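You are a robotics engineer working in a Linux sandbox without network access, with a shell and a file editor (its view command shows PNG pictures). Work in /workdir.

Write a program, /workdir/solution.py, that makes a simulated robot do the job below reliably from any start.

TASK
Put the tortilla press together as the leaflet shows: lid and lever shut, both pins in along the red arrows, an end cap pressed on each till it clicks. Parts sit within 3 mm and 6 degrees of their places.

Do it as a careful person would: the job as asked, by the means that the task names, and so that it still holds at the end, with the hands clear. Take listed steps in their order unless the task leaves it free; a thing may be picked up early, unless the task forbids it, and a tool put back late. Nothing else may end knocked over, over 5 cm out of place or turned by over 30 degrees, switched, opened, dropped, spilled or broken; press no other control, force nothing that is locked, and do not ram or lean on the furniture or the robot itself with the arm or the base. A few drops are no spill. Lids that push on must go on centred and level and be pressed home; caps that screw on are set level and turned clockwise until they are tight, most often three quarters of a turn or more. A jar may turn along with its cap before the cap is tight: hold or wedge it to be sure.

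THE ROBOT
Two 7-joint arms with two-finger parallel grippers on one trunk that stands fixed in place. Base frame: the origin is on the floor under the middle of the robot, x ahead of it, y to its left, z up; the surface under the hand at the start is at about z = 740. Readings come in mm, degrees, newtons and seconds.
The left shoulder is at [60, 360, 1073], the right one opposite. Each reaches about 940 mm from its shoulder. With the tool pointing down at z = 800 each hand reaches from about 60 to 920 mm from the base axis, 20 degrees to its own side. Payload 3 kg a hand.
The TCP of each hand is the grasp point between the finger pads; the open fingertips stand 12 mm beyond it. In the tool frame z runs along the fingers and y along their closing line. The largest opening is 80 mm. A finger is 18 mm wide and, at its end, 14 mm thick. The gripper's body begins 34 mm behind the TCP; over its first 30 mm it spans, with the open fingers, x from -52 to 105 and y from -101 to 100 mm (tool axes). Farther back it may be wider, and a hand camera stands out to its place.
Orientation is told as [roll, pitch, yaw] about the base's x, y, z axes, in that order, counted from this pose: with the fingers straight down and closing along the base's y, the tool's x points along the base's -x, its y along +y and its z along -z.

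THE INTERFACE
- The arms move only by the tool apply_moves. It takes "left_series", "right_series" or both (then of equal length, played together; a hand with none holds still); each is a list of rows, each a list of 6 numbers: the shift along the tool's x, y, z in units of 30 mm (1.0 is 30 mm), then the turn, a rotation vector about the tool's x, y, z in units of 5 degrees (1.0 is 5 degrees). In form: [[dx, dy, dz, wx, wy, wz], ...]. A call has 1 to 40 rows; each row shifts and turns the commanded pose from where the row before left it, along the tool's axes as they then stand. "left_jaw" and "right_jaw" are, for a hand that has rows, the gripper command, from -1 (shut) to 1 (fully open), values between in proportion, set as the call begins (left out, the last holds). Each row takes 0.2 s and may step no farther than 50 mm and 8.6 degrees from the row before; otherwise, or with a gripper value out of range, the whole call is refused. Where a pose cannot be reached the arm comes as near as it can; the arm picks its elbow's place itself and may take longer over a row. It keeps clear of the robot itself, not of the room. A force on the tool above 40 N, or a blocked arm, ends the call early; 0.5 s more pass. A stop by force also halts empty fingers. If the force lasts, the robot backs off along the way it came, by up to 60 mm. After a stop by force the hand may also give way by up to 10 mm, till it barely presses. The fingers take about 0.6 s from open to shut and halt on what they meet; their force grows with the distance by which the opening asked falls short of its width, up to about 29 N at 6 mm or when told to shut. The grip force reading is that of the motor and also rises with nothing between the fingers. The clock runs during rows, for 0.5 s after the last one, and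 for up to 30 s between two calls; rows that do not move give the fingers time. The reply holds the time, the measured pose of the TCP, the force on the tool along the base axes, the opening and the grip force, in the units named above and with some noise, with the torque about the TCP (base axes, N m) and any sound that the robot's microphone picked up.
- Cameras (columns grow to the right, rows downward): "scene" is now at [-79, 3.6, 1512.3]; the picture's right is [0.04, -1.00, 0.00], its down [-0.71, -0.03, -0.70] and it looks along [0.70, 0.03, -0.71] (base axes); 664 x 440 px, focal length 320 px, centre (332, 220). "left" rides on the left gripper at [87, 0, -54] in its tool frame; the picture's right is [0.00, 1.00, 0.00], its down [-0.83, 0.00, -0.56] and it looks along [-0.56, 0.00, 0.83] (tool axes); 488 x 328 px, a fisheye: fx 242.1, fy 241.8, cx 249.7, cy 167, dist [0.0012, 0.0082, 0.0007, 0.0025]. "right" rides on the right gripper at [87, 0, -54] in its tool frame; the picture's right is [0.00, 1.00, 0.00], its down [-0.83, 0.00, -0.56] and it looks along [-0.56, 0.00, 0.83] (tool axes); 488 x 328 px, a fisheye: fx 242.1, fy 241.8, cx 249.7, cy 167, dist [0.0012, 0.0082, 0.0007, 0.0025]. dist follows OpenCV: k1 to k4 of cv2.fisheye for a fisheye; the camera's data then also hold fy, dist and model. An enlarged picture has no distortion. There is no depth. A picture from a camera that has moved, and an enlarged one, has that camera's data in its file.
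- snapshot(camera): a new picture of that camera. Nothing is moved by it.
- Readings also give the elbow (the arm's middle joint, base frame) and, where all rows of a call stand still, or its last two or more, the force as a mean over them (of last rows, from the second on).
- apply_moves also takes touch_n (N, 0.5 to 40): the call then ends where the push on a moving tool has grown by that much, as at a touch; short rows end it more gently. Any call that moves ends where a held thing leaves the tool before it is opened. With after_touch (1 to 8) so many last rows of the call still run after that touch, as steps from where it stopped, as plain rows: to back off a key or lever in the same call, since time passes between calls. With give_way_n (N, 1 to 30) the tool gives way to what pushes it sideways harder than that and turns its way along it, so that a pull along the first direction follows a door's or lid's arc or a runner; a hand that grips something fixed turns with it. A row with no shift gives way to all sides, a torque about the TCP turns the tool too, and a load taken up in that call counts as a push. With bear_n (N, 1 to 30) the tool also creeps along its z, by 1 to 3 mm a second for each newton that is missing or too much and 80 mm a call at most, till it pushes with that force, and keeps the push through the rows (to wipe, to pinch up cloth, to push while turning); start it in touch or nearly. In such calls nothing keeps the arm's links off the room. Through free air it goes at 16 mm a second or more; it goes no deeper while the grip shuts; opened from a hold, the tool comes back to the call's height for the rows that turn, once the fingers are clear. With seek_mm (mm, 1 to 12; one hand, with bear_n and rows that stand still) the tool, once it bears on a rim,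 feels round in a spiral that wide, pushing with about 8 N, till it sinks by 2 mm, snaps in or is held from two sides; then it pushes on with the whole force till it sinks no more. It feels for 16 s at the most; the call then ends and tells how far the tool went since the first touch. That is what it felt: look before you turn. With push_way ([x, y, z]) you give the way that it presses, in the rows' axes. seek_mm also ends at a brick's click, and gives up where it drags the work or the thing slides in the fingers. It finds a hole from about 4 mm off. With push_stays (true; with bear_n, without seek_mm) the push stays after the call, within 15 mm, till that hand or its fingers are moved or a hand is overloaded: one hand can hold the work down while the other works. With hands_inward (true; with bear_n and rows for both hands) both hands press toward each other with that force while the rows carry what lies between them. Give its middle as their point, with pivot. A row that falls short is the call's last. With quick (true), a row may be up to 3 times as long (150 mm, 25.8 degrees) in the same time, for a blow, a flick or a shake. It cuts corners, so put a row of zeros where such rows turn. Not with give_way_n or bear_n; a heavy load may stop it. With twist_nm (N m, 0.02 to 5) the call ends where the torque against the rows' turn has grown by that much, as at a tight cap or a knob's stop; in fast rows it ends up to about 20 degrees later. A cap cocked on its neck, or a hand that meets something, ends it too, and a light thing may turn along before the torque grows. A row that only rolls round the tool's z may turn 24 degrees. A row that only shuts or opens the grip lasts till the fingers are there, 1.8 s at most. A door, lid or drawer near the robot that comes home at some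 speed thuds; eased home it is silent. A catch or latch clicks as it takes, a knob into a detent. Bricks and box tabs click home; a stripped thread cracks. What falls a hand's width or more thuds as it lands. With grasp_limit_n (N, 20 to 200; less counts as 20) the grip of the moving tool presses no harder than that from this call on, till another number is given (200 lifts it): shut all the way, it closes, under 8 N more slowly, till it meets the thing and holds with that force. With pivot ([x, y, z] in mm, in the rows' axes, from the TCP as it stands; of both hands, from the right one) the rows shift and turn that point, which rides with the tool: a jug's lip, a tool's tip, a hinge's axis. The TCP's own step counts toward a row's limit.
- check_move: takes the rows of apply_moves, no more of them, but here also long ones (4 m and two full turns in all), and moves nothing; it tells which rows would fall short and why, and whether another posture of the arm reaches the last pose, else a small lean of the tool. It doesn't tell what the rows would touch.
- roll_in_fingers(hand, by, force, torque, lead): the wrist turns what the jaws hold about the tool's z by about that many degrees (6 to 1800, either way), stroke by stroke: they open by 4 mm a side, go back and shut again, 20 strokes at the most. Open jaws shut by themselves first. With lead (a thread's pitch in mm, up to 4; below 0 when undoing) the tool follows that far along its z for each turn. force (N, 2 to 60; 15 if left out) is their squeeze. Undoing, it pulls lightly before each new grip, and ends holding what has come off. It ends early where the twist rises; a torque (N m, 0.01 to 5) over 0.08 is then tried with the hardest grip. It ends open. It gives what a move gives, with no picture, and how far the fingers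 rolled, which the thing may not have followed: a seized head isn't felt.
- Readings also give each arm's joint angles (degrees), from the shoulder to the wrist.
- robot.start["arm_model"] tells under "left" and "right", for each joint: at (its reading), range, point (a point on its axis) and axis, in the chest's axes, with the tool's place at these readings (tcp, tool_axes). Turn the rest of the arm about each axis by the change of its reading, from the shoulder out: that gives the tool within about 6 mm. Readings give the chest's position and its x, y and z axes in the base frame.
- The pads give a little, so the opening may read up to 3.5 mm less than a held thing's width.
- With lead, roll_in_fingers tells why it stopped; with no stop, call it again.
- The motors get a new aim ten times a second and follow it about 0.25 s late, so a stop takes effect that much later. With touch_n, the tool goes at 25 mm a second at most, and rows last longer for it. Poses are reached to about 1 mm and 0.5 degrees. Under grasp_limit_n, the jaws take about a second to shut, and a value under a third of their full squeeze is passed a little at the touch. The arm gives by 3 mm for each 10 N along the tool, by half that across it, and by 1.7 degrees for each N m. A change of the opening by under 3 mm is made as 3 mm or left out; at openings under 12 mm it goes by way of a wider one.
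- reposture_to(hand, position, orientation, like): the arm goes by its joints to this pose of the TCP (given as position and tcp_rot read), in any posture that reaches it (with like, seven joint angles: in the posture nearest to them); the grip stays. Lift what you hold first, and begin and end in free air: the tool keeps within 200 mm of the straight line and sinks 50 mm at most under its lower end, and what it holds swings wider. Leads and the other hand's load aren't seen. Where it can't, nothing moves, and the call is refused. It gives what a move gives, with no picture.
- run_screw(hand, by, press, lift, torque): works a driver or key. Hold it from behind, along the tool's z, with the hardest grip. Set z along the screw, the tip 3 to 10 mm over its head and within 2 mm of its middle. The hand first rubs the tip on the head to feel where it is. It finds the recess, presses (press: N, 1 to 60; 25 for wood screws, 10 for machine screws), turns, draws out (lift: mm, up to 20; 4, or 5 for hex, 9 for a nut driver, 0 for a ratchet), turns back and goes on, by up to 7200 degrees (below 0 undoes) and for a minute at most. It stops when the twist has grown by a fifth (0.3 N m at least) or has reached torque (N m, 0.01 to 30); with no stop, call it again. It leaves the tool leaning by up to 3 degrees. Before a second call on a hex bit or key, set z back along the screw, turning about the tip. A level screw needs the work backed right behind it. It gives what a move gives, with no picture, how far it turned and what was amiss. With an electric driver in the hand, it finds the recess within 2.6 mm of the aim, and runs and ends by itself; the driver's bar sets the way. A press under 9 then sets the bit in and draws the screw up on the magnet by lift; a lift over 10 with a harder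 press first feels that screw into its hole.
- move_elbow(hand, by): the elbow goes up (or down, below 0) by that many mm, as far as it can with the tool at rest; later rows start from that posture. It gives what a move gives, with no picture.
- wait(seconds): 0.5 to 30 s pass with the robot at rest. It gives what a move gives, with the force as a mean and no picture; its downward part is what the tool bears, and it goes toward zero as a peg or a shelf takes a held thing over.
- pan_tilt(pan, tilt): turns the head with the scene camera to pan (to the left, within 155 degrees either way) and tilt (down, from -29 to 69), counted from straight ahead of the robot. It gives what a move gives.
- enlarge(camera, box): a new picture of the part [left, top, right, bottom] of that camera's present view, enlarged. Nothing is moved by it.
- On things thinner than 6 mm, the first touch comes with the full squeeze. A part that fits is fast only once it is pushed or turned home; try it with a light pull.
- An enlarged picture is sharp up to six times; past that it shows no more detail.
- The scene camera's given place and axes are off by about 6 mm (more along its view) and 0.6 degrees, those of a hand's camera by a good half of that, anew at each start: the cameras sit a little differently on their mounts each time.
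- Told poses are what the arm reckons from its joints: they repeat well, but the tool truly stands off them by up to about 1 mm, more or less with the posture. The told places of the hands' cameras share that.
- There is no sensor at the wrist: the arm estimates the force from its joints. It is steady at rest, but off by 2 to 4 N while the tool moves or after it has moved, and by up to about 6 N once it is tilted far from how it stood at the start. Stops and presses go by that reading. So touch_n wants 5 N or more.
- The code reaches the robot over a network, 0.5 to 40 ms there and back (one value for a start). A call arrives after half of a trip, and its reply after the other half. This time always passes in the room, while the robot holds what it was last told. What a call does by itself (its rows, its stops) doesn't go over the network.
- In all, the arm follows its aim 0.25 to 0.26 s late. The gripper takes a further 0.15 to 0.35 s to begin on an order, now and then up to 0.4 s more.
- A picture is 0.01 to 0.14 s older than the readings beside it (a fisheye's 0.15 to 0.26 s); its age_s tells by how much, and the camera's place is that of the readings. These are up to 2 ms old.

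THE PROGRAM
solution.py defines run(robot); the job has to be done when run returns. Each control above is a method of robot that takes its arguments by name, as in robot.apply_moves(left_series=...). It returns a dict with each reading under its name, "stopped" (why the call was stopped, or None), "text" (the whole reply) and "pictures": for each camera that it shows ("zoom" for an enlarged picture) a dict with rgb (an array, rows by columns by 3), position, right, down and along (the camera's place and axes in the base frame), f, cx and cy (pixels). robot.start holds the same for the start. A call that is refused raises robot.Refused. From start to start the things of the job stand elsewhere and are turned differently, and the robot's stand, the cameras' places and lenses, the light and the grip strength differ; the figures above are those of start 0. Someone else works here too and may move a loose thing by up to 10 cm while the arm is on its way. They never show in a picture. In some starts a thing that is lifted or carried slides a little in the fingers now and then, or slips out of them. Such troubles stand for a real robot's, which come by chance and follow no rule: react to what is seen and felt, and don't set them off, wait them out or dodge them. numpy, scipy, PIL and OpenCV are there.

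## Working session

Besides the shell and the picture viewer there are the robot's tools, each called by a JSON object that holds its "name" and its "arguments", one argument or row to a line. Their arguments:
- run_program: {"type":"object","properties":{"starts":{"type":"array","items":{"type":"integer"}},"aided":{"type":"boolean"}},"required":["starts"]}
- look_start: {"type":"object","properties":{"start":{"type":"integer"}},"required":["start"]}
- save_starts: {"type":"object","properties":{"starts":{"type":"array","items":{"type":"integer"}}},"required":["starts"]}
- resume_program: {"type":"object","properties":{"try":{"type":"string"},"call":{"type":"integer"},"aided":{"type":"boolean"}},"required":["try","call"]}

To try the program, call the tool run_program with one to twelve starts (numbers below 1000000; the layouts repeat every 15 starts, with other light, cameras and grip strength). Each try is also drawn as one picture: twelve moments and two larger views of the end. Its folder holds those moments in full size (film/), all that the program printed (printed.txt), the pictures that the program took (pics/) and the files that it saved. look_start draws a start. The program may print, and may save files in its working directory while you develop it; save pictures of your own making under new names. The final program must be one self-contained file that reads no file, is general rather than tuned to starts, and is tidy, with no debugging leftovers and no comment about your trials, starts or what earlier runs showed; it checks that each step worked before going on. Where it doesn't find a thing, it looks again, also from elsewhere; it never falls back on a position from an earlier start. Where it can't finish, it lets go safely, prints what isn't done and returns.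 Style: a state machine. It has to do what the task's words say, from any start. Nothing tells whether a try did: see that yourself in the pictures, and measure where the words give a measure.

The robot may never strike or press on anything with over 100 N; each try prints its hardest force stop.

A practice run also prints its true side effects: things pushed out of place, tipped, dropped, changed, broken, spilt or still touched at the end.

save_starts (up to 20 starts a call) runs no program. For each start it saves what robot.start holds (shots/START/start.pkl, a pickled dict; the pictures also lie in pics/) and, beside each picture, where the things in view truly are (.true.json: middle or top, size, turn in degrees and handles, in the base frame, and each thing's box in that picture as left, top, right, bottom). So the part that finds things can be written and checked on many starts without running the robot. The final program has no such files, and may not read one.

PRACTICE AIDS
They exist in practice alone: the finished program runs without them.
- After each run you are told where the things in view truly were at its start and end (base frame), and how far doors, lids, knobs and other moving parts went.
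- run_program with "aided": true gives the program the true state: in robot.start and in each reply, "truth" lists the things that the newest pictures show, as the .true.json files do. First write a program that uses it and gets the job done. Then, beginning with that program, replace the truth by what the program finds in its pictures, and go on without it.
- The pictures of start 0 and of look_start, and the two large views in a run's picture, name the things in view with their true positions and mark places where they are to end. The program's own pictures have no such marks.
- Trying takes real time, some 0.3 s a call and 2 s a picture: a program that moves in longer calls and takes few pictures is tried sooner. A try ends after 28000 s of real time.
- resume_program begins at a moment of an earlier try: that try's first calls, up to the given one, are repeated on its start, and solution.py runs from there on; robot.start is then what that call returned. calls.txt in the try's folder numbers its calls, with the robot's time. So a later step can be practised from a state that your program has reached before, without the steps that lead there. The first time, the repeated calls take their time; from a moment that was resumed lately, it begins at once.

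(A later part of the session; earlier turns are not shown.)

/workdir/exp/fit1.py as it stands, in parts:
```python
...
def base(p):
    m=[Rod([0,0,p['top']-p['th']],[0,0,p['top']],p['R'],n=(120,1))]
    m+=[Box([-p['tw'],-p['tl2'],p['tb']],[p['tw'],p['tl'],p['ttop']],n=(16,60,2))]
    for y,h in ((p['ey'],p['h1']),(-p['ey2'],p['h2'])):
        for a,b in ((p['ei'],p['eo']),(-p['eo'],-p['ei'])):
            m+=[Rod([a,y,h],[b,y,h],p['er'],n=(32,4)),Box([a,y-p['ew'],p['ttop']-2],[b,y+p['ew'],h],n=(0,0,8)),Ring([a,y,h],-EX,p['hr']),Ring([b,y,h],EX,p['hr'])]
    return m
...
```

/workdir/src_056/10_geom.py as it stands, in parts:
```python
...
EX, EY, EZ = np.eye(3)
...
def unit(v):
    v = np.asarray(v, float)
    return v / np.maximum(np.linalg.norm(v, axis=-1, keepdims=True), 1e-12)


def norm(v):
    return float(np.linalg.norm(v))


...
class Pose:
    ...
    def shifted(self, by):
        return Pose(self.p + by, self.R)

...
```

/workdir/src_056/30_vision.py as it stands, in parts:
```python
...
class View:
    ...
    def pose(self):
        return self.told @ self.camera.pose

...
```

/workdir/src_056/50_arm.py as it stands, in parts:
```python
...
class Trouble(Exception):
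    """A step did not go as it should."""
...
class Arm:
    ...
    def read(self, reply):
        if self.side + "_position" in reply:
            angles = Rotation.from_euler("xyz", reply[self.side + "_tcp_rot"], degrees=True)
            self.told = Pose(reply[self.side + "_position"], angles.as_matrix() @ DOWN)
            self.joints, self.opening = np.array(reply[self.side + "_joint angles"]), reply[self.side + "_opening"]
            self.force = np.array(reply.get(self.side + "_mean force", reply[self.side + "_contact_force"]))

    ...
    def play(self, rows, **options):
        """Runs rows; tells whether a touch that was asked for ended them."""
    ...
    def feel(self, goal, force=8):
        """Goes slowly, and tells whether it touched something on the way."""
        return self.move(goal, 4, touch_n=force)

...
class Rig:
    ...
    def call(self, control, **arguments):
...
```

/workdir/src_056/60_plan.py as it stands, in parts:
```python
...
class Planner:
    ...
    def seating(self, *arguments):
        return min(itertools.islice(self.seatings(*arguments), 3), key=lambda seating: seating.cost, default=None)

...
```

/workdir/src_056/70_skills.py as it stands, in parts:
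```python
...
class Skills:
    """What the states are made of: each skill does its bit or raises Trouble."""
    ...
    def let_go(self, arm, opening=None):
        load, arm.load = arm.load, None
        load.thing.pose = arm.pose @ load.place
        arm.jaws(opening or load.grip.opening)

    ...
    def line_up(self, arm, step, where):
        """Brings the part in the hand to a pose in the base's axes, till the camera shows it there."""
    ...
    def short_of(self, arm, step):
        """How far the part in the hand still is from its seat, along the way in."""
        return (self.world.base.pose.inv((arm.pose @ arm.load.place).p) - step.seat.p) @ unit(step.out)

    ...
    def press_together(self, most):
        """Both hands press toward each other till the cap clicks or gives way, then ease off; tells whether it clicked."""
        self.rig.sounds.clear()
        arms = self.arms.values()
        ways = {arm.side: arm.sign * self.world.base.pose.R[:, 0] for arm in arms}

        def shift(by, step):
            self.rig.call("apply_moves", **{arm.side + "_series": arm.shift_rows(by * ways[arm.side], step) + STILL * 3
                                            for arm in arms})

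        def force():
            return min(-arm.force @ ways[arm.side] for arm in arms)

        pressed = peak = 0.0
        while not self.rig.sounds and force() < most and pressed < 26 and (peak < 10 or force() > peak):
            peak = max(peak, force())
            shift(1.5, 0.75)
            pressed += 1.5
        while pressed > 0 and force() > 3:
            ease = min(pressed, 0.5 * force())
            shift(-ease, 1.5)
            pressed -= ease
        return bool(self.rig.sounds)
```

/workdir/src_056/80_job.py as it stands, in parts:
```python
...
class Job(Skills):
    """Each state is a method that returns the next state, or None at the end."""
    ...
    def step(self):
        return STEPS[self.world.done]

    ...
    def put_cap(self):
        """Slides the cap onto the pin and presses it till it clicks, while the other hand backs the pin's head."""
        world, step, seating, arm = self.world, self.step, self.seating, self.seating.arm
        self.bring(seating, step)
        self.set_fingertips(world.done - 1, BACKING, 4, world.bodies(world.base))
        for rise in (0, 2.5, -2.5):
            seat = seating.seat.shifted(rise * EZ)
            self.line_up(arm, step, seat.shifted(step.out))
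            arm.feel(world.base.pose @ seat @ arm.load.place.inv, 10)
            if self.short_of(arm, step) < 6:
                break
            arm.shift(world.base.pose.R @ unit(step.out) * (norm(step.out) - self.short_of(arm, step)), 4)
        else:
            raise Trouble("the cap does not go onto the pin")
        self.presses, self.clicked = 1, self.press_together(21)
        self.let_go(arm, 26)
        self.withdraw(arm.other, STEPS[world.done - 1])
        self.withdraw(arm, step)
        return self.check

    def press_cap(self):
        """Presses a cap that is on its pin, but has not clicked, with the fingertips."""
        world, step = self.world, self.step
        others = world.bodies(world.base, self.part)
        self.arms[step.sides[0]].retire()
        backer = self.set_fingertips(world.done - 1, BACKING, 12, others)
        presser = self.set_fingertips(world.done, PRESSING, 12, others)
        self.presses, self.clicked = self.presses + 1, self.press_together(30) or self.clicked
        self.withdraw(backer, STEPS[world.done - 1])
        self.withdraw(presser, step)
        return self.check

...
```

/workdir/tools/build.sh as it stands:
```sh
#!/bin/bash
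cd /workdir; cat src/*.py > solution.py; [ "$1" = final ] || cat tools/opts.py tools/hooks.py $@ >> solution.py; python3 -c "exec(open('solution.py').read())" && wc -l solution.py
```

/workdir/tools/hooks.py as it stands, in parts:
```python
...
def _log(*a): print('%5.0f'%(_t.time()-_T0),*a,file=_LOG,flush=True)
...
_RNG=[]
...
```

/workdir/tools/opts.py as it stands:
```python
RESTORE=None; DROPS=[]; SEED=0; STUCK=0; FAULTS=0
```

```bash
cd /workdir && cat tools/hooks.py; echo -------; cat exp/rock.py; echo ------; cat exp/press.py; echo -----; cat tools/ed.py; ls runs | tail -30; tools/build.sh final; cmp solution.py data/final_050.py && echo same
```

```text
# ---- dev hooks (not part of the final program)
import time as _t, pickle as _pk, os as _os
_LOG=open('log.txt','w'); _N=[0]; _T0=_t.time(); _JOB=[None]
_TR={}
Pose.__repr__=lambda s:"(%.1f, %.1f, %.1f | %.1f, %.1f, %.1f)" % (*s.p, *Rotation.from_matrix(s.R).as_euler("xyz", degrees=True))
def _log(*a): print('%5.0f'%(_t.time()-_T0),*a,file=_LOG,flush=True)
def _overlay(view,things):
    im=view.rgb.copy()
    for shape,pose in things:
        P,T,w=shape.outline(pose.inv(view.pose.p)); P=pose(P); ok=view.shows(P)
        for u,ww in zip(view.project(P[ok]),w[ok]): cv2.circle(im,(int(u[0]*16),int(u[1]*16)),13,(0,255,0) if ww>.5 else (0,160,255),-1,cv2.LINE_AA,4)
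    return im
_VIEWS=[]
_view_init=View.__init__
def _vi(self,picture,camera,hands=()):
    _view_init(self,picture,camera,hands); self.n=len(_VIEWS); self.last={}
    c=View.__new__(View); c.__dict__.update({k:v for k,v in self.__dict__.items() if k not in ('image','rgb')}); _VIEWS.append(c)
    _os.makedirs('views',exist_ok=True); _pk.dump(picture,open('views/%d.pkl'%self.n,'wb'))
View.__init__=_vi
View.__getstate__=lambda s:{k:v for k,v in s.__dict__.items() if k not in ('image','redness','reds','last')}
Camera.zoom=1.0; Load.lined_up=None
def _vs(s,d): s.__dict__.update(d); s.__dict__.setdefault('told_f',d.get('f')); s.last={}; s.image=cv2.GaussianBlur(np.log(s.rgb.astype(np.float32) + 25), (0, 0), 1.0)
View.__setstate__=_vs
def _rss():
    import resource; return resource.getrusage(resource.RUSAGE_SELF).ru_maxrss//1024
_fit=fit
def _name(shape):
    for k in ('BASE','LID','LEVER','PIN','CAP','PIN_REST','CAP_REST','LEVER_REST','TABLE','LEAFLET'):
        if globals()[k] is shape: return k
    return 'PRESS' if len(shape.solids)>10 else 'pads'
def fit(views,guesses,blockers=(),cameras=(),reaches=(6,4,2.5,1.5,1)):
    before=[g.pose for g in guesses]
    _fit(views,guesses,blockers,cameras,reaches)
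    for g in guesses:
        for v in g.views or views:
            v.last.setdefault(_name(g.shape),[]).append((g.support,g.shape,g.pose))
    if views[0].camera is not _JOB[0].rig.scene and not _QUIET:
        _log('   fit v%s'%[v.n for v in views],' '.join('%s %.2f %dmm d(%.1f,%.1f)'%(_name(g.shape),g.support,g.shown,*b.gap(g.pose)) for g,b in zip(guesses,before)))
def _wrap(cls,name,after=None):
    f=getattr(cls,name)
    def g(self,*a,**k):
        if after is None: _log(name.upper(),'done',self.world.done,'call',_N[0],'MB',_rss()); _save(self,name); _STATE[0]=name
        try: r=f(self,*a,**k)
        except Trouble: raise
        except Exception:
            import traceback; _print('BUG',traceback.format_exc()); raise
        if after: after(self,r,*a,**k)
        return r
    g.__name__=name; setattr(cls,name,g)
for _n in 'survey look_around calibrate resume plan move_base uncover fetch put_aside hand_over ferry set_down insert_pin push_pin put_cap press_cap check centre recover finish'.split(): _wrap(Job,_n)
_wrap(Arm,'feel',lambda s,r,goal,*a: _log('  feel',s.side,goal,'touch' if r else '','e',np.round(s.pose.p-goal.p,1),'F',s.force))
_wrap(Arm,'travel',lambda s,r,goal: goal is s.park or _log('  travel',s.side,goal,'e',np.round(s.pose.p-goal.p,1)))
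_wrap(Arm,'jaws',lambda s,r,o: _log('  jaws',s.side,o,s.opening))
_wrap(Skills,'calibrate_camera',lambda s,r,arm: _log('  camera',arm.side,arm.camera.pose,'zoom %.4f'%arm.camera.zoom,s.world.base.pose))
_QUIET=[]; _see_load=Skills.see_load
def _sl(self,arm,v):
    _QUIET.append(1)
    try: _see_load(self,arm,v)
    finally:
        _QUIET.pop(); l=v.last[_name(arm.load.thing.shape)]; l.sort(key=lambda x:-sum(x[2].gap(arm.pose@arm.load.place))); del l[:-1]
        _log('   fit v[%d] %s %.2f'%(v.n,arm.load.thing.name.upper(),l[-1][0]))
    _log('  load',arm.load.grip.pose@arm.load.place,arm.load.thing.name,_err(arm.load.thing,arm.pose@arm.load.place),'basez %.1f'%self.world.base.pose.p[2])
Skills.see_load=_sl
_wrap(Skills,'find_seated',lambda s,r,step,part,v: _log('  seated',step.name,r,part.pose and (s.world.base.pose.inv@part.pose),part.pose and np.round(step.offsets(s.world.base.pose.inv@part.pose),1)))
_wrap(Skills,'fit_press',lambda s,r,*a: _log('  press',s.world.base.pose,_err(s.world.base,s.world.base.pose),*[s.world.base.pose.inv@p for p in r[::3]]))
_wrap(Skills,'see_ears',lambda s,r,*a: _log('  ears',np.round((s.anchor.inv@s.world.base.pose).p,1)))
_TRUTH={}
def _err(thing,pose):
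    c=[t for k,t in _TRUTH.items() if k[0].endswith(thing.name)]
    if not c or pose is None: return ''
    m=pose(thing.kind.shape.middle); t=min(c,key=lambda t:norm(np.array(t['centre'])-m))
    return 'truth-est %s'%np.round(np.array(t['centre'])-m,1)
_wrap(Skills,'refit',lambda s,r,thing: thing is s.world.base or _log('  at',thing.name,thing.pose,_err(thing,thing.pose)))
_call=Rig.call
def _c(self,control,**a):
    t=_t.time(); r=_call(self,control,**a); _N[0]+=1; e=_TR.setdefault(control,[0,0]); e[0]+=1; e[1]+=_t.time()-t
    if r.get('truth') and control in ('enlarge','snapshot'):
        for n in {t['name'] for t in r['truth']}:
            for k in [k for k in _TRUTH if k[0]==n]: del _TRUTH[k]
        for i,t in enumerate(r['truth']): _TRUTH[t['name'],i]=t
    odd={k:str(v)[:70] for k,v in r.items() if not k.startswith(('left_','right_','left joints','right joints','stopped in','stops so far','chest','head','text','truth','pictures','clock')) and v}
    if odd: _log('  !',odd)
    if control=='reposture_to': _log('  reposture',a['hand'],r['clock'],self.arms[a['hand']].joints)
    if 'left_series' in a and 'right_series' in a: _log('  both',*[(x.pose.p.round(1),x.force,x.opening) for x in self.arms.values()])
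    return r
Rig.call=_c
_print=print
def print(*a,**k):
    _print(*a,**k)
    if 'file' not in k: _log('>>',*a)
def _statics(job):
    d={'robot':job.rig.robot}
    for k,v in globals().items():
        if isinstance(v,(Kind,Shape,type)) and not k.startswith('_'): d[k]=v
        if isinstance(v,Kind):
            for i,g in enumerate([*v.grips,*v.spare_grips]): d[k,i]=g
    for i in range(1,7): d['press',i]=press_shape(i)
    return d
def _save(job,name):
    ids={id(v):k for k,v in _statics(job).items()}
    class P(_pk.Pickler):
        def persistent_id(s,o): return ids.get(id(o))
    _os.makedirs('states',exist_ok=True)
    with open('states/%d_%s.pkl'%(_N[0],name),'wb') as f: P(f).dump({k:v for k,v in job.__dict__.items() if k!='survey'})
def _restore(job):
    d=_statics(job)
    class U(_pk.Unpickler):
        def persistent_load(s,k): return d[k]
    global RESTORE
    S={p:U(open('/workdir/runs/'+p,'rb')).load() for p in RESTORE}; st=job.rig.robot.start
    RESTORE=min(S,key=lambda p:sum(norm(a.told.p-st[s+'_position']) for s,a in S[p]['arms'].items())+norm(getattr(S[p]['arms']['left'],'joints',np.zeros(7))-st['left_joint angles'])/100); _log(RESTORE)
    job.__dict__.update(S[RESTORE]); job.setbacks=0; job.stuck=STUCK
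    for s,a in job.arms.items(): a.upright=Arm(None,s).upright; a.read(job.rig.robot.start)
    n,name=RESTORE.split('/')[-1][:-4].split('_',1); _N[0]=int(n)
    def first(): del job.survey; return getattr(job,name)()
    job.survey=first
_RNG=[]
_follow=Arm.follow
def _f(self,poses,**o):
    if self.load and DROPS and self.load.thing.name==DROPS[0] and len(poses)>6 and not o and (_JOB[0].world.done>2 or _RNG[0].random()<0.6):
        DROPS.pop(0); k=int(_RNG[0].integers(2,len(poses)-1)); _follow(self,poses[:k]); _log('  DROP',self.load.thing.name,self.pose)
        self.rig.call('apply_moves',**{self.side+'_series':rows_through([self.pose,*poses[k:k+4]]),self.side+'_jaw':-0.25}); self.jaws(0)
    return _follow(self,poses,**o)
Arm.follow=_f
_STATE=['']; _LEFT=[FAULTS]
def _chaos(name):
    f=getattr(Arm,name)
    def g(self,*a,**k):
        r=f(self,*a,**k)
        deep=bool(self.load and self.load.lined_up and self.pose.gap(self.load.lined_up)[0]>10)
        if _LEFT[0] and _STATE[0] not in ('recover','finish','calibrate') and (self.pose.p[2]<TABLE_Z+75 or _STATE[0]=='hand_over') and _RNG[0].random()<(0.22 if deep else 0.15 if _STATE[0]=='hand_over' else 0.035):
            _LEFT[0]-=1; raise Trouble('injected in %s after %s%s'%(_STATE[0],name,' deep'*deep))
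        return r
    setattr(Arm,name,g)
_chaos('look'); _chaos('feel')
def run(robot):
    job=_JOB[0]=Job(robot)
    _RNG.append(np.random.default_rng(int(abs(robot.start['left_position'][0]*1000))+SEED))
    if RESTORE: _restore(job)
    try: job.run()
    finally:
        _os.makedirs('views',exist_ok=True)
        for v in _VIEWS:
            th=[]; v.rgb=_pk.load(open('views/%d.pkl'%v.n,'rb'))['rgb']
            for k,l in v.last.items(): th+=[(s,p) for _,s,p in ([l[-1]] if v.camera is not job.rig.scene else sorted(l,key=lambda x:-x[0])[:1])]
            cv2.imwrite('views/%d.jpg'%v.n,_overlay(v,th)[...,::-1],[1,92]); v.rgb=None
        _pk.dump([dict(camera=(v.camera.pose.p,v.camera.pose.R),zoom=v.camera.zoom,hands=[(p.p,p.R) for _,p in v.hands],last={k:[(a,p.p,p.R) for a,_,p in l] for k,l in v.last.items()}) for v in _VIEWS],open('views.pkl','wb'))
        _log('END calls',_N[0],{k:(n,round(t)) for k,(n,t) in _TR.items()})
-------
import numpy as np
from scipy.spatial.transform import Rotation
def run(robot):
    S=[[0]*6]; DOWN=np.diag([-1.,1,-1]); a=np.radians(-110); X=np.array([np.cos(a),np.sin(a),0]); Y=np.array([-np.sin(a),np.cos(a),0]); B=np.array([X,Y,[0,0,1]])
    R=lambda r,s: Rotation.from_euler('xyz',r[s+'_tcp_rot'],degrees=True).as_matrix()@DOWN
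    def show(t,r):
        T=[(t['name'][-3:],*(B@(np.array(t['centre'])-[724,125,782])).round(0).astype(int).tolist(),t['tilt']) for t in robot.enlarge(camera='left',box=[170,110,330,270]).get('truth',[]) if np.linalg.norm(np.array(t['centre'])-[724,125,782])<70]
        print(t,(B@r.get('left_mean force',r['left_contact_force'])).round(0).tolist(),r['left_tcp_rot'][1],*T,r.get('heard') or '',r.get('stopped') or '')
    r=robot.start
    for what,v in PLAN:
        if what=='press':
            for k in range(v):
                r=robot.apply_moves(**{s+'_series':[np.r_[g*0.75*X@R(r,s)/30,0,0,0].tolist()]*2+S*3 for s,g in(('left',1),('right',-1))})
                if r.get('heard'): break
        if what=='ease': r=robot.apply_moves(**{s+'_series':[np.r_[-g*0.75*X@R(r,s)/30,0,0,0].tolist()]*2*v+S*3 for s,g in(('left',1),('right',-1))})
        if what=='rise': r=robot.apply_moves(left_series=[np.r_[v*B[2]@R(r,'left')/60,0,0,0].tolist()]*2+S*3)
        if what=='rock': r=robot.apply_moves(left_series=[np.r_[0,0,0,v*Y@R(r,'left')/10].tolist()]*2+S*3,pivot=[0.4,0,12.5])
        show((what,v),r)
        if r.get('heard'): break
------
import numpy as np
from scipy.spatial.transform import Rotation
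def run(robot):
    S=[[0]*6]; DOWN=np.diag([-1.,1,-1]); a=np.radians(-107); X=np.array([np.cos(a),np.sin(a),0]); Y=np.array([-np.sin(a),np.cos(a),0]); B=np.array([X,Y,[0,0,1]])
    R=lambda r,s: Rotation.from_euler('xyz',r[s+'_tcp_rot'],degrees=True).as_matrix()@DOWN
    def show(t,r):
        print(t,*[(s[0],(B@(np.array(r[s+'_position'])-[724,125,782])).round(1).tolist(),(B@r.get(s+'_mean force',r[s+'_contact_force'])).round(1).tolist()) for s in('left','right')],r['left_tcp_rot'],r.get('heard'),r.get('stopped'))
    def truth():
        for t in robot.enlarge(camera='left',box=[170,110,330,270]).get('truth',[]):
            if np.linalg.norm(np.array(t['centre'])-[724,125,782])<60: print('   ',t['name'],(B@(np.array(t['centre'])-[724,125,782])).round(1),{k:v for k,v in t.items() if k not in('name','centre','box')})
    r=robot.start; show('start',r); truth()
    def move(r,l=(0,0,0),rr=(0,0,0),w=(0,0,0)):
        return robot.apply_moves(left_series=[np.r_[(np.array(l)@B)@R(r,'left')/60,(np.array(w)@B)@R(r,'left')/10].tolist()]*2+S*3, right_series=[np.r_[(np.array(rr)@B)@R(r,'right')/60,0,0,0].tolist()]*2+S*3)
    for l,w in FIRST:
        r=move(r,l,w=w); show((l,w),r)
    for k in range(6):
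        r=move(r,(1.5,0,0),(-1.5,0,0))
        if r.get('heard') or r.get('stopped'): break
    show(k,r); truth()
    for l,w in THEN:
        if r.get('heard') or r.get('stopped'): break
        r=move(r,l,w=w); show((l,w),r)
    truth()
O=(0,0,0)
-----
def sub(f,a,b):
    f='/workdir/'+f; s=open(f).read(); assert s.count(a)==1,(f,a,s.count(a)); open(f,'w').write(s.replace(a,b))
051_start239
051_start240
051_start241
051_start242
051_start243
051_start244
051_start245
052_start227
052_start234
052_start238
053_start234
054_start234
055_start234
056_start246
056_start247
056_start248
056_start249
056_start250
056_start251
056_start252
056_start253
056_start254
056_start255
056_start256
056_start257
057_start249
058_start249
059_start249
060_start249
061_start249
2182 solution.py
same
```

```bash
cd /workdir && cat runs/056_start249/printed.txt | head -30; sed -n '255,300p' runs/056_start249/calls.txt | cut -c1-220; cat runs/061_start249/printed.txt | head -40; cat runs/060_start249/printed.txt | head -40
```

```text
Setback: the cap has not clicked.
Setback: the base is not where it was seen.
Setback: the cap of the lid is not in its seat.
Setback: there is no free way for the left arm.
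Setback: the cap of the lid is not in its seat.
Setback: the cap of the lid is not in its seat.
Setback: the cap has met something.
Setback: the cap has met something.
Setback: the cap has to be taken anew.
Setback: the cap of the lid is not in its seat.
Setback: the cap of the lid is not in its seat.
Setback: the cap is not where it was seen.
Setback: the cap of the lid is not in its seat.
Setback: the cap is not where it was seen.
Setback: the cap of the lid is not in its seat.
Setback: the cap of the lid is not in its seat.
Setback: the cap has met something.
Setback: the cap has met something.
Setback: the cap has to be taken anew.
Setback: the cap of the lid is not in its seat.
Setback: the cap of the lid is not in its seat.
Not done: cap of the lid, lever, pin of the lever, cap of the lever.
255 428.5 s enlarge
256 432.5 s apply_moves
257 433.6 s apply_moves
258 434.7 s apply_moves
259 435.9 s apply_moves
260 437.0 s apply_moves
261 438.6 s apply_moves
262 441.3 s apply_moves
263 442.4 s wait
264 442.4 s enlarge
265 443.6 s apply_moves
266 444.8 s apply_moves
267 445.8 s wait
268 445.9 s enlarge
269 447.3 s apply_moves
270 448.4 s apply_moves
271 449.6 s apply_moves
272 450.7 s apply_moves
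273 452.7 s apply_moves
274 454.4 s apply_moves
275 456.2 s apply_moves
276 457.9 s apply_moves
277 459.6 s apply_moves
278 461.4 s apply_moves
279 463.1 s apply_moves
280 464.9 s apply_moves
281 467.6 s apply_moves
282 470.2 s apply_moves
283 471.5 s apply_moves
284 473.4 s apply_moves
285 475.0 s apply_moves
286 476.3 s apply_moves
287 478.1 s apply_moves
288 479.6 s apply_moves
289 484.6 s apply_moves
290 487.7 s apply_moves
291 488.8 s wait
292 488.8 s enlarge
293 492.0 s apply_moves
294 493.0 s wait
295 493.1 s enlarge
296 497.3 s apply_moves
297 498.6 s reposture_to
298 500.4 s apply_moves
299 505.1 s apply_moves
300 506.2 s wait
('rock', 4) [-5.0, -0.0, 3.0] 30.3 ('pin', 5, -1, 1, 91) ('cap', -29, -1, 0, 93)  
('rock', 4) [-4.0, 1.0, 4.0] 26.6 ('pin', 5, -1, 1, 90) ('cap', -28, -1, 0, 90)  
('rock', 4) [-4.0, -2.0, 4.0] 22.7 ('pin', 5, -1, 1, 90) ('cap', -28, -1, 0, 88)  
('rock', -6) [-4.0, -0.0, 2.0] 28.3 ('pin', 5, -1, 1, 91) ('cap', -29, -1, 0, 94)  
('rock', -6) [-4.0, 1.0, 2.0] 34.3 ('pin', 5, -1, 1, 91) ('cap', -29, -1, 0, 99)  
('rock', -4) [-4.0, 0.0, 3.0] 38.4 ('pin', 6, -1, 1, 91) ('cap', -28, -1, 0, 99)  
('rock', -4) [-5.0, 1.0, 2.0] 42.1 ('pin', 5, -1, 1, 91) ('cap', -28, -1, 0, 99)  
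('rock', -4) [-3.0, 1.0, 3.0] 46.2 ('pin', 5, -1, 1, 91) ('cap', -29, -2, 0, 99)  
('rock', 6) [-4.0, -0.0, 3.0] 40.5 ('pin', 5, -1, 1, 91) ('cap', -28, -1, 0, 94)  
('rock', 6) [-3.0, 1.0, 4.0] 34.8 ('pin', 5, -1, 1, 91) ('cap', -29, -1, 0, 90)  
('rise', 2) [-4.0, 2.0, 0.0] 34.6 ('pin', 5, -1, 1, 90) ('cap', -28, -1, 0, 90)  
('rock', 4) [-5.0, 2.0, 1.0] 30.5 ('pin', 6, -2, 1, 91) ('cap', -28, -2, 0, 86)  
('rock', 4) [-5.0, 1.0, 1.0] 26.4 ('pin', 6, -2, 1, 90) ('cap', -28, -2, 1, 85)  
('press', 7) [-14.0, 0.0, 2.0] 26.0 ('pin', 4, -1, 1, 89) ('cap', -29, -1, 2, 86) snap 
press base [633.0, 148.0, 776.0] -101.0 0
hinge pin [730.0, 129.0, 782.0] -11.0 90
hinge pin [738.0, -99.0, 770.0] -6.0 90
end cap [591.0, 343.0, 769.0] 176.0 90
end cap [737.0, 165.0, 779.0] 91.0 123
```

```bash
cd /workdir && cat src/20_shapes.py | sed -n '120,229p'; cat exp/t55.py
```

```text
                    (np.delete(self.distances(points + 0.8 * unit(way)), k, axis=1) < 0).any(1)
                    for way in (n - m, m - n, n + m))
                for p, on_n, on_m, out in zip(points, over_n, over_m, outside):
                    if not (on_n or on_m or out):
                        rows.append(np.r_[p, unit(b - a), n, m, self.CREASE * sharp])
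                    elif sharp and out and on_n != on_m:
                        face = m if on_n else n
                        rows.append(np.r_[p, unit(b - a), face, face, self.CREASE])
        return np.array(rows)

    def outline(self, eye):
        """Points, directions and weights of the edges that show from the eye."""
        rows = self.edges
        sight = eye - rows[:, :3]
        first, second = (sight * rows[:, 6:9]).sum(1) > 0, (sight * rows[:, 9:12]).sum(1) > 0
        weights = np.where(first & second, rows[:, 12], first | second)
        shown = np.flatnonzero(weights > 0)
        shown = shown[~self.hides(rows[shown, :3], eye)]
        return rows[shown, :3], rows[shown, 3:6], weights[shown]


# The press. Base: origin on the table under the disc, y toward the low ears, red arrows on the +x side.
# Lid: origin under its disc, y toward its knuckle. Lever: origin in its knuckle, y toward the handle.
# Pin: origin in its head, y toward the tip. Cap: origin in its middle, y toward its mouth.

LOW_BORE = np.array([0.0, 98.0, 43.0])
TALL_BORE = np.array([0.0, -100.4, 61.0])
EAR_OUT = 24.0
PLATE_TOP = 28.0
PIN_TIP = 67.0
FEET = np.array([[-48, -48, 0], [48, -48, 0], [-48, 48, 0], [48, 48, 0], [0, -100, 0]], float)
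HANDLE_START = np.array([0.0, 140.5, 3.0])
HANDLE_WAY = unit([0.0, 70.2, 14.0])


def knuckle(centre):
    return rod(centre, EX, [(-13, 11), (13, 11)]), bore(centre + 13 * EX, EX) + bore(centre - 13 * EX, -EX)


def base_shape():
    solids = [rod(0 * EZ, EZ, [(21, 80), (PLATE_TOP, 80)], sides=96), box((-46, 46), (-113, 111), (20.5, 27.3))]
    solids += [rod(foot, EZ, [(0, 8), (21, 10)], sides=12) for foot in FEET]
    marks = []
    for hole in (LOW_BORE, TALL_BORE):
        for side in (EX, -EX):
            solids += [rod(hole, side, [(14, 11), (EAR_OUT, 11)]),
                       box((14 * side[0], EAR_OUT * side[0]), (hole[1] - 9.3, hole[1] + 9.3), (27.3, hole[2]))]
            marks += bore(hole + 14 * side, -side) + bore(hole + EAR_OUT * side, side)
        arrow = [(27, 0), (36, 6), (36, 2), (45, 2), (45, -2), (36, -2), (36, -6)]
        marks += mark([(x, hole[1] + y, 27.4) for x, y in arrow], EZ)
    return Shape(solids, marks)


def lid_shape():
    hinge, marks = knuckle(LOW_BORE - PLATE_TOP * EZ)
    disc = rod(0 * EZ, EZ, [(0, 80), (4, 80)], sides=96)
    return Shape([disc, box((-6.6, 6.6), (-62, 91), (4, 25.7)), hinge], marks)


def lever_shape():
    hinge, marks = knuckle(np.zeros(3))
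    handle = rod(HANDLE_START, HANDLE_WAY, [(0, 8.2), (71.6, 8.2)], red=True)
    return Shape([hinge, box((-6.8, 6.8), (8, 143), (-6.8, 6.8)), handle], marks, spacing=2.0)


def rest_shape(width, length, posts):
    return Shape([box((-width / 2, width / 2), (-length / 2, length / 2), (0, 8))] + posts)


@functools.lru_cache(maxsize=None)
def fingers_shape(opening):
    """The fingers in tool axes, at an opening in mm."""
    solids = []
    for side in (1, -1):
        solids.append(box((-9, 9), (side * opening / 2, side * (opening / 2 + 14.5)), (-6, 12)))
        solids.append(Solid([(x, side * (opening / 2 + y), z) for x in (-10.5, 10.5)
                             for y, z in ((10, -6), (15, -6), (27, -24), (27, -36), (14, -36))]))
    return Shape(solids)


def pads_shape(opening):
    """The lines of the finger pads that a hand's camera sees, and by which it is calibrated."""
    lines = [((8, 1, 10.15), (8, 13, 10.15)), ((9, 9.8, -5), (9, 9.8, 8)), ((9, 14.75, -4), (9, 14.75, 8)),
             ((8, 8.5, -6), (-8, 8.5, -6)), ((-8.9, 0.5, -6), (-8.9, 7.5, -6)), ((9, 0.5, -6), (9, 9.5, -6)),
             ((9, 0, -6), (3.5, 0, -6))]
    marks = [(*((np.array(line) + (opening / 2 - 0.2) * EY) * [1, side, 1]), unit([1, 0, -1]))
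             for line in lines for side in (1, -1)]
    return Shape([box((-1, 1), (-1, 1), (-201, -199))], marks, spacing=0.7)


PALM = Shape([Solid([(x * wide, y * long, z) for x in (-1, 1) for y in (-1, 1)
                     for wide, long, z in ((18, 96, -34), (22, 101, -42), (30, 101, -112))]),
              box((-53, -22), (-16, 16), (-87, -43)),
              Solid([(x, y, z) for y in (-14, 14) for x, z in ((97, -46), (111, -66), (90, -80), (76, -61))]),
              rod(np.array([84.0, 0, -70]), [-54, 0, -26], [(0, 6), (60, 6)], sides=4),
              rod(-122 * EZ, EY, [(40, 10), (101, 10)], sides=4),
              rod(-130 * EZ, -EX - EY, [(40, 26), (88, 20)], sides=6),
              rod(0 * EZ, -EZ, [(108, 46), (260, 46)], sides=8)], spacing=4.0)
BASE = base_shape()
LID = lid_shape()
LEVER = lever_shape()
PIN = Shape([rod(0 * EY, EY, [(-6, 8), (-5, 9), (6, 9)]), rod(0 * EY, EY, [(6, 4), (60, 4), (PIN_TIP, 1.5)])],
            spacing=1.5)
CAP = Shape([rod(0 * EY, EY, [(-8, 7.5), (-6.5, 9), (8, 9)], red=True)], bore(8 * EY, EY, 5.9), spacing=1.5)
PLAIN_CAP = Shape(CAP.solids, spacing=1.5)
PIN_REST = rest_shape(120, 90, [box((x - 7.6, x + 7.6), (y - 3, y + 3), (8, 30)) for x in (-35, 35) for y in (-17, 22)])
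CAP_REST = rest_shape(120, 60, [box((x - 9.5, x + 9.5), (-9.5, 9.5), (8, 22)) for x in (-30, 30)])
LEVER_REST = rest_shape(70, 200, [box((-11.3, 11.3), (y - 4, y + 4), (8, 22)) for y in (-33, 65)])
LEAFLET = Shape([Solid([(x, y, z) for y in (-210, 210) for x, z in ((-96, 0), (96, 0), (0, 265))])], spacing=10.0)
TABLE = Shape([box((0, 1), (-600, 600), (-30, 0))], [(y * EY, y * EY + 500 * EX, EZ) for y in (-600, 600)], spacing=15.0)
import glob,re,numpy as np,sys
rows=[]
for f in sorted(sum((glob.glob('runs/%s_*/log.txt'%r) for r in sys.argv[1:]),[])):
    last=None;n=0
    L=open(f).read().split('\n')
    for i,l in enumerate(L):
        m=re.search(r'load \(([^|]*)\|([^)]*)\) cap truth-est \[([^]]*)\] basez (\S+)',l)
        if m: last=[float(x) for x in m[1].split(',')]+[float(x) for x in m[2].split(',')]+[float(x) for x in m[3].split()]+[float(m[4])]; n=0
        if ' both ' in l:
            n+=1; F=re.findall(r'array\(\[([^]]*)\]\)',l)
        if 'snap' in l and last:
            F=[float(x) for x in re.findall(r'array\(\[([^]]*)\]\)',L[i+1])[1].split(',')]
            rows.append(last+[n+1,np.hypot(*F[:2]),F[2]]); last=None
A=np.array(rows); print(len(A))
def st(n,v): print('%-22s mean %.2f sd %.2f min %.1f max %.1f'%(n,v.mean(),v.std(),v.min(),v.max()))
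st('in-hand y',A[:,1]); st('in-hand z',A[:,2]); st('in-hand pitch',A[:,3]); st('truth-est z',A[:,8]); st('basez',A[:,9]-740); st('misalign',A[:,8]+A[:,9]-740)
st('misalign, prior only',A[:,8]+A[:,2]+A[:,9]-740); st('misalign, z740',A[:,8]); st('prior, z740',A[:,8]+A[:,2]);st('presses',A[:,10]); st('force',A[:,11]); st('Fz',A[:,12])
print(np.round(np.corrcoef([A[:,2],A[:,8],A[:,9],A[:,12]]),2))
print(np.sort(A[:,8]+A[:,9]-740).round(1))
```

```bash
cd /workdir && grep -h "'heard'" runs/05[016]_*/log.txt | sed 's/.*heard/heard/' | sort | uniq -c
python3 - <<'E'
import sys; sys.path.insert(0,'tools'); from ed import sub
sub('src/80_job.py','''        for rise in (0, 2.5, -2.5):
            seat = seating.seat.shifted(rise * EZ)
            self.line_up(arm, step, seat.shifted(step.out))
            arm.feel(world.base.pose @ seat @ arm.load.place.inv, 10)
            if self.short_of(arm, step) < 6:
                break
            arm.shift(world.base.pose.R @ unit(step.out) * (norm(step.out) - self.short_of(arm, step)), 4)
        else:
            raise Trouble("the cap does not go onto the pin")
        self.presses, self.clicked = 1, self.press_together(21)
        self.let_go(arm, 26)
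''','''        for rise in (0.7, 2.5, -1.5):
            seat = seating.seat.shifted(rise * EZ)
            self.line_up(arm, step, seat.shifted(step.out))
            self.rig.sounds.clear()
            arm.feel(world.base.pose @ seat @ arm.load.place.inv, 10)
            if self.short_of(arm, step) < 6 and self.press_home(arm):
                break
            arm.feel(arm.load.lined_up, 10)
        else:
            raise Trouble("the cap does not click onto the pin")
        self.presses, self.clicked = 1, True
        self.let_go(arm, 26)
''')
sub('src/80_job.py','''        self.presses, self.clicked = self.presses + 1, self.press_together(30) or self.clicked
''','''        self.rig.sounds.clear()
        self.presses, self.clicked = self.presses + 1, self.press_together(30) or self.clicked
''')
sub('src/70_skills.py','''        self.rig.sounds.clear()
        arms = self.arms.values()
''','''        arms = self.arms.values()
''')
s=open('src/70_skills.py').read()
s+='''
    def press_home(self, arm):
        """Presses the cap in a hand till it clicks, and tells whether it did.

        A cap that has tipped in the fingers does not click; rocked with little force, it is straightened by the pin.
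        """
        place = arm.load.place
        for rocks in ((), (11, -11), (6,)):
            for angle in rocks:
                arm.play([[0, 0, 0, *(angle / 20 * place.R[:, 0])]] * 4, pivot=place.p.tolist())
            if self.press_together(21):
                return True
        return False
'''
open('src/70_skills.py','w').write(s)
E
tools/build.sh; ls runs/056_start249/ runs/056_start249/states 2>&1 | head -20; ls -d runs/*/states | tail -30
```

```text
2347 solution.py
ls: cannot access 'runs/056_start249/states': No such file or directory
runs/056_start249/:
calls.txt
film
film.png
pics
printed.txt
solution.py
runs/044_start135/states
runs/044_start136/states
runs/044_start137/states
runs/045_start138/states
runs/045_start139/states
runs/045_start140/states
runs/045_start141/states
runs/045_start142/states
runs/045_start143/states
runs/045_start144/states
runs/045_start145/states
runs/045_start146/states
runs/045_start147/states
runs/045_start148/states
runs/045_start149/states
runs/048_start150/states
runs/048_start151/states
runs/048_start152/states
runs/048_start153/states
runs/048_start154/states
runs/048_start155/states
runs/048_start156/states
runs/048_start157/states
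runs/048_start162/states
runs/048_start163/states
runs/048_start164/states
runs/048_start212/states
runs/052_start227/states
runs/052_start234/states
runs/052_start238/statesgrep: runs/05[016]_*/log.txt: No such file or directory
```

```bash
cd /workdir && cat > tools/capbias.py <<'E'
_put_cap=Job.put_cap
_BIAS=[]
def _pc(self):
    if not _BIAS: _BIAS.extend(_RNG[0].permutation([-3.4,-3.0,-2.6,-2.2,1.2,1.8]))
    if self.stuck==0:
        b=float(_BIAS.pop()); _log('  BIAS',b); self.seating.seat=self.seating.seat.shifted(b*EZ)
    return _put_cap(self)
_pc.__name__='put_cap'; Job.put_cap=_pc
_pt=Skills.press_together
def _pt2(self,most):
    r=_pt(self,most); a=self.arms['left']
    T=self.rig.call('enlarge',camera='left',box=[170,110,330,270]).get('truth',[])
    _log('  PRESSED',r,[(t['name'][-3:],t['tilt']) for t in T if norm(np.array(t['centre'])-a.pose.p)<55 and t['name'][-3:] in('cap','pin')],a.force)
    return r
Skills.press_together=_pt2
E
tools/build.sh tools/capbias.py
```

```text
2362 solution.py
```

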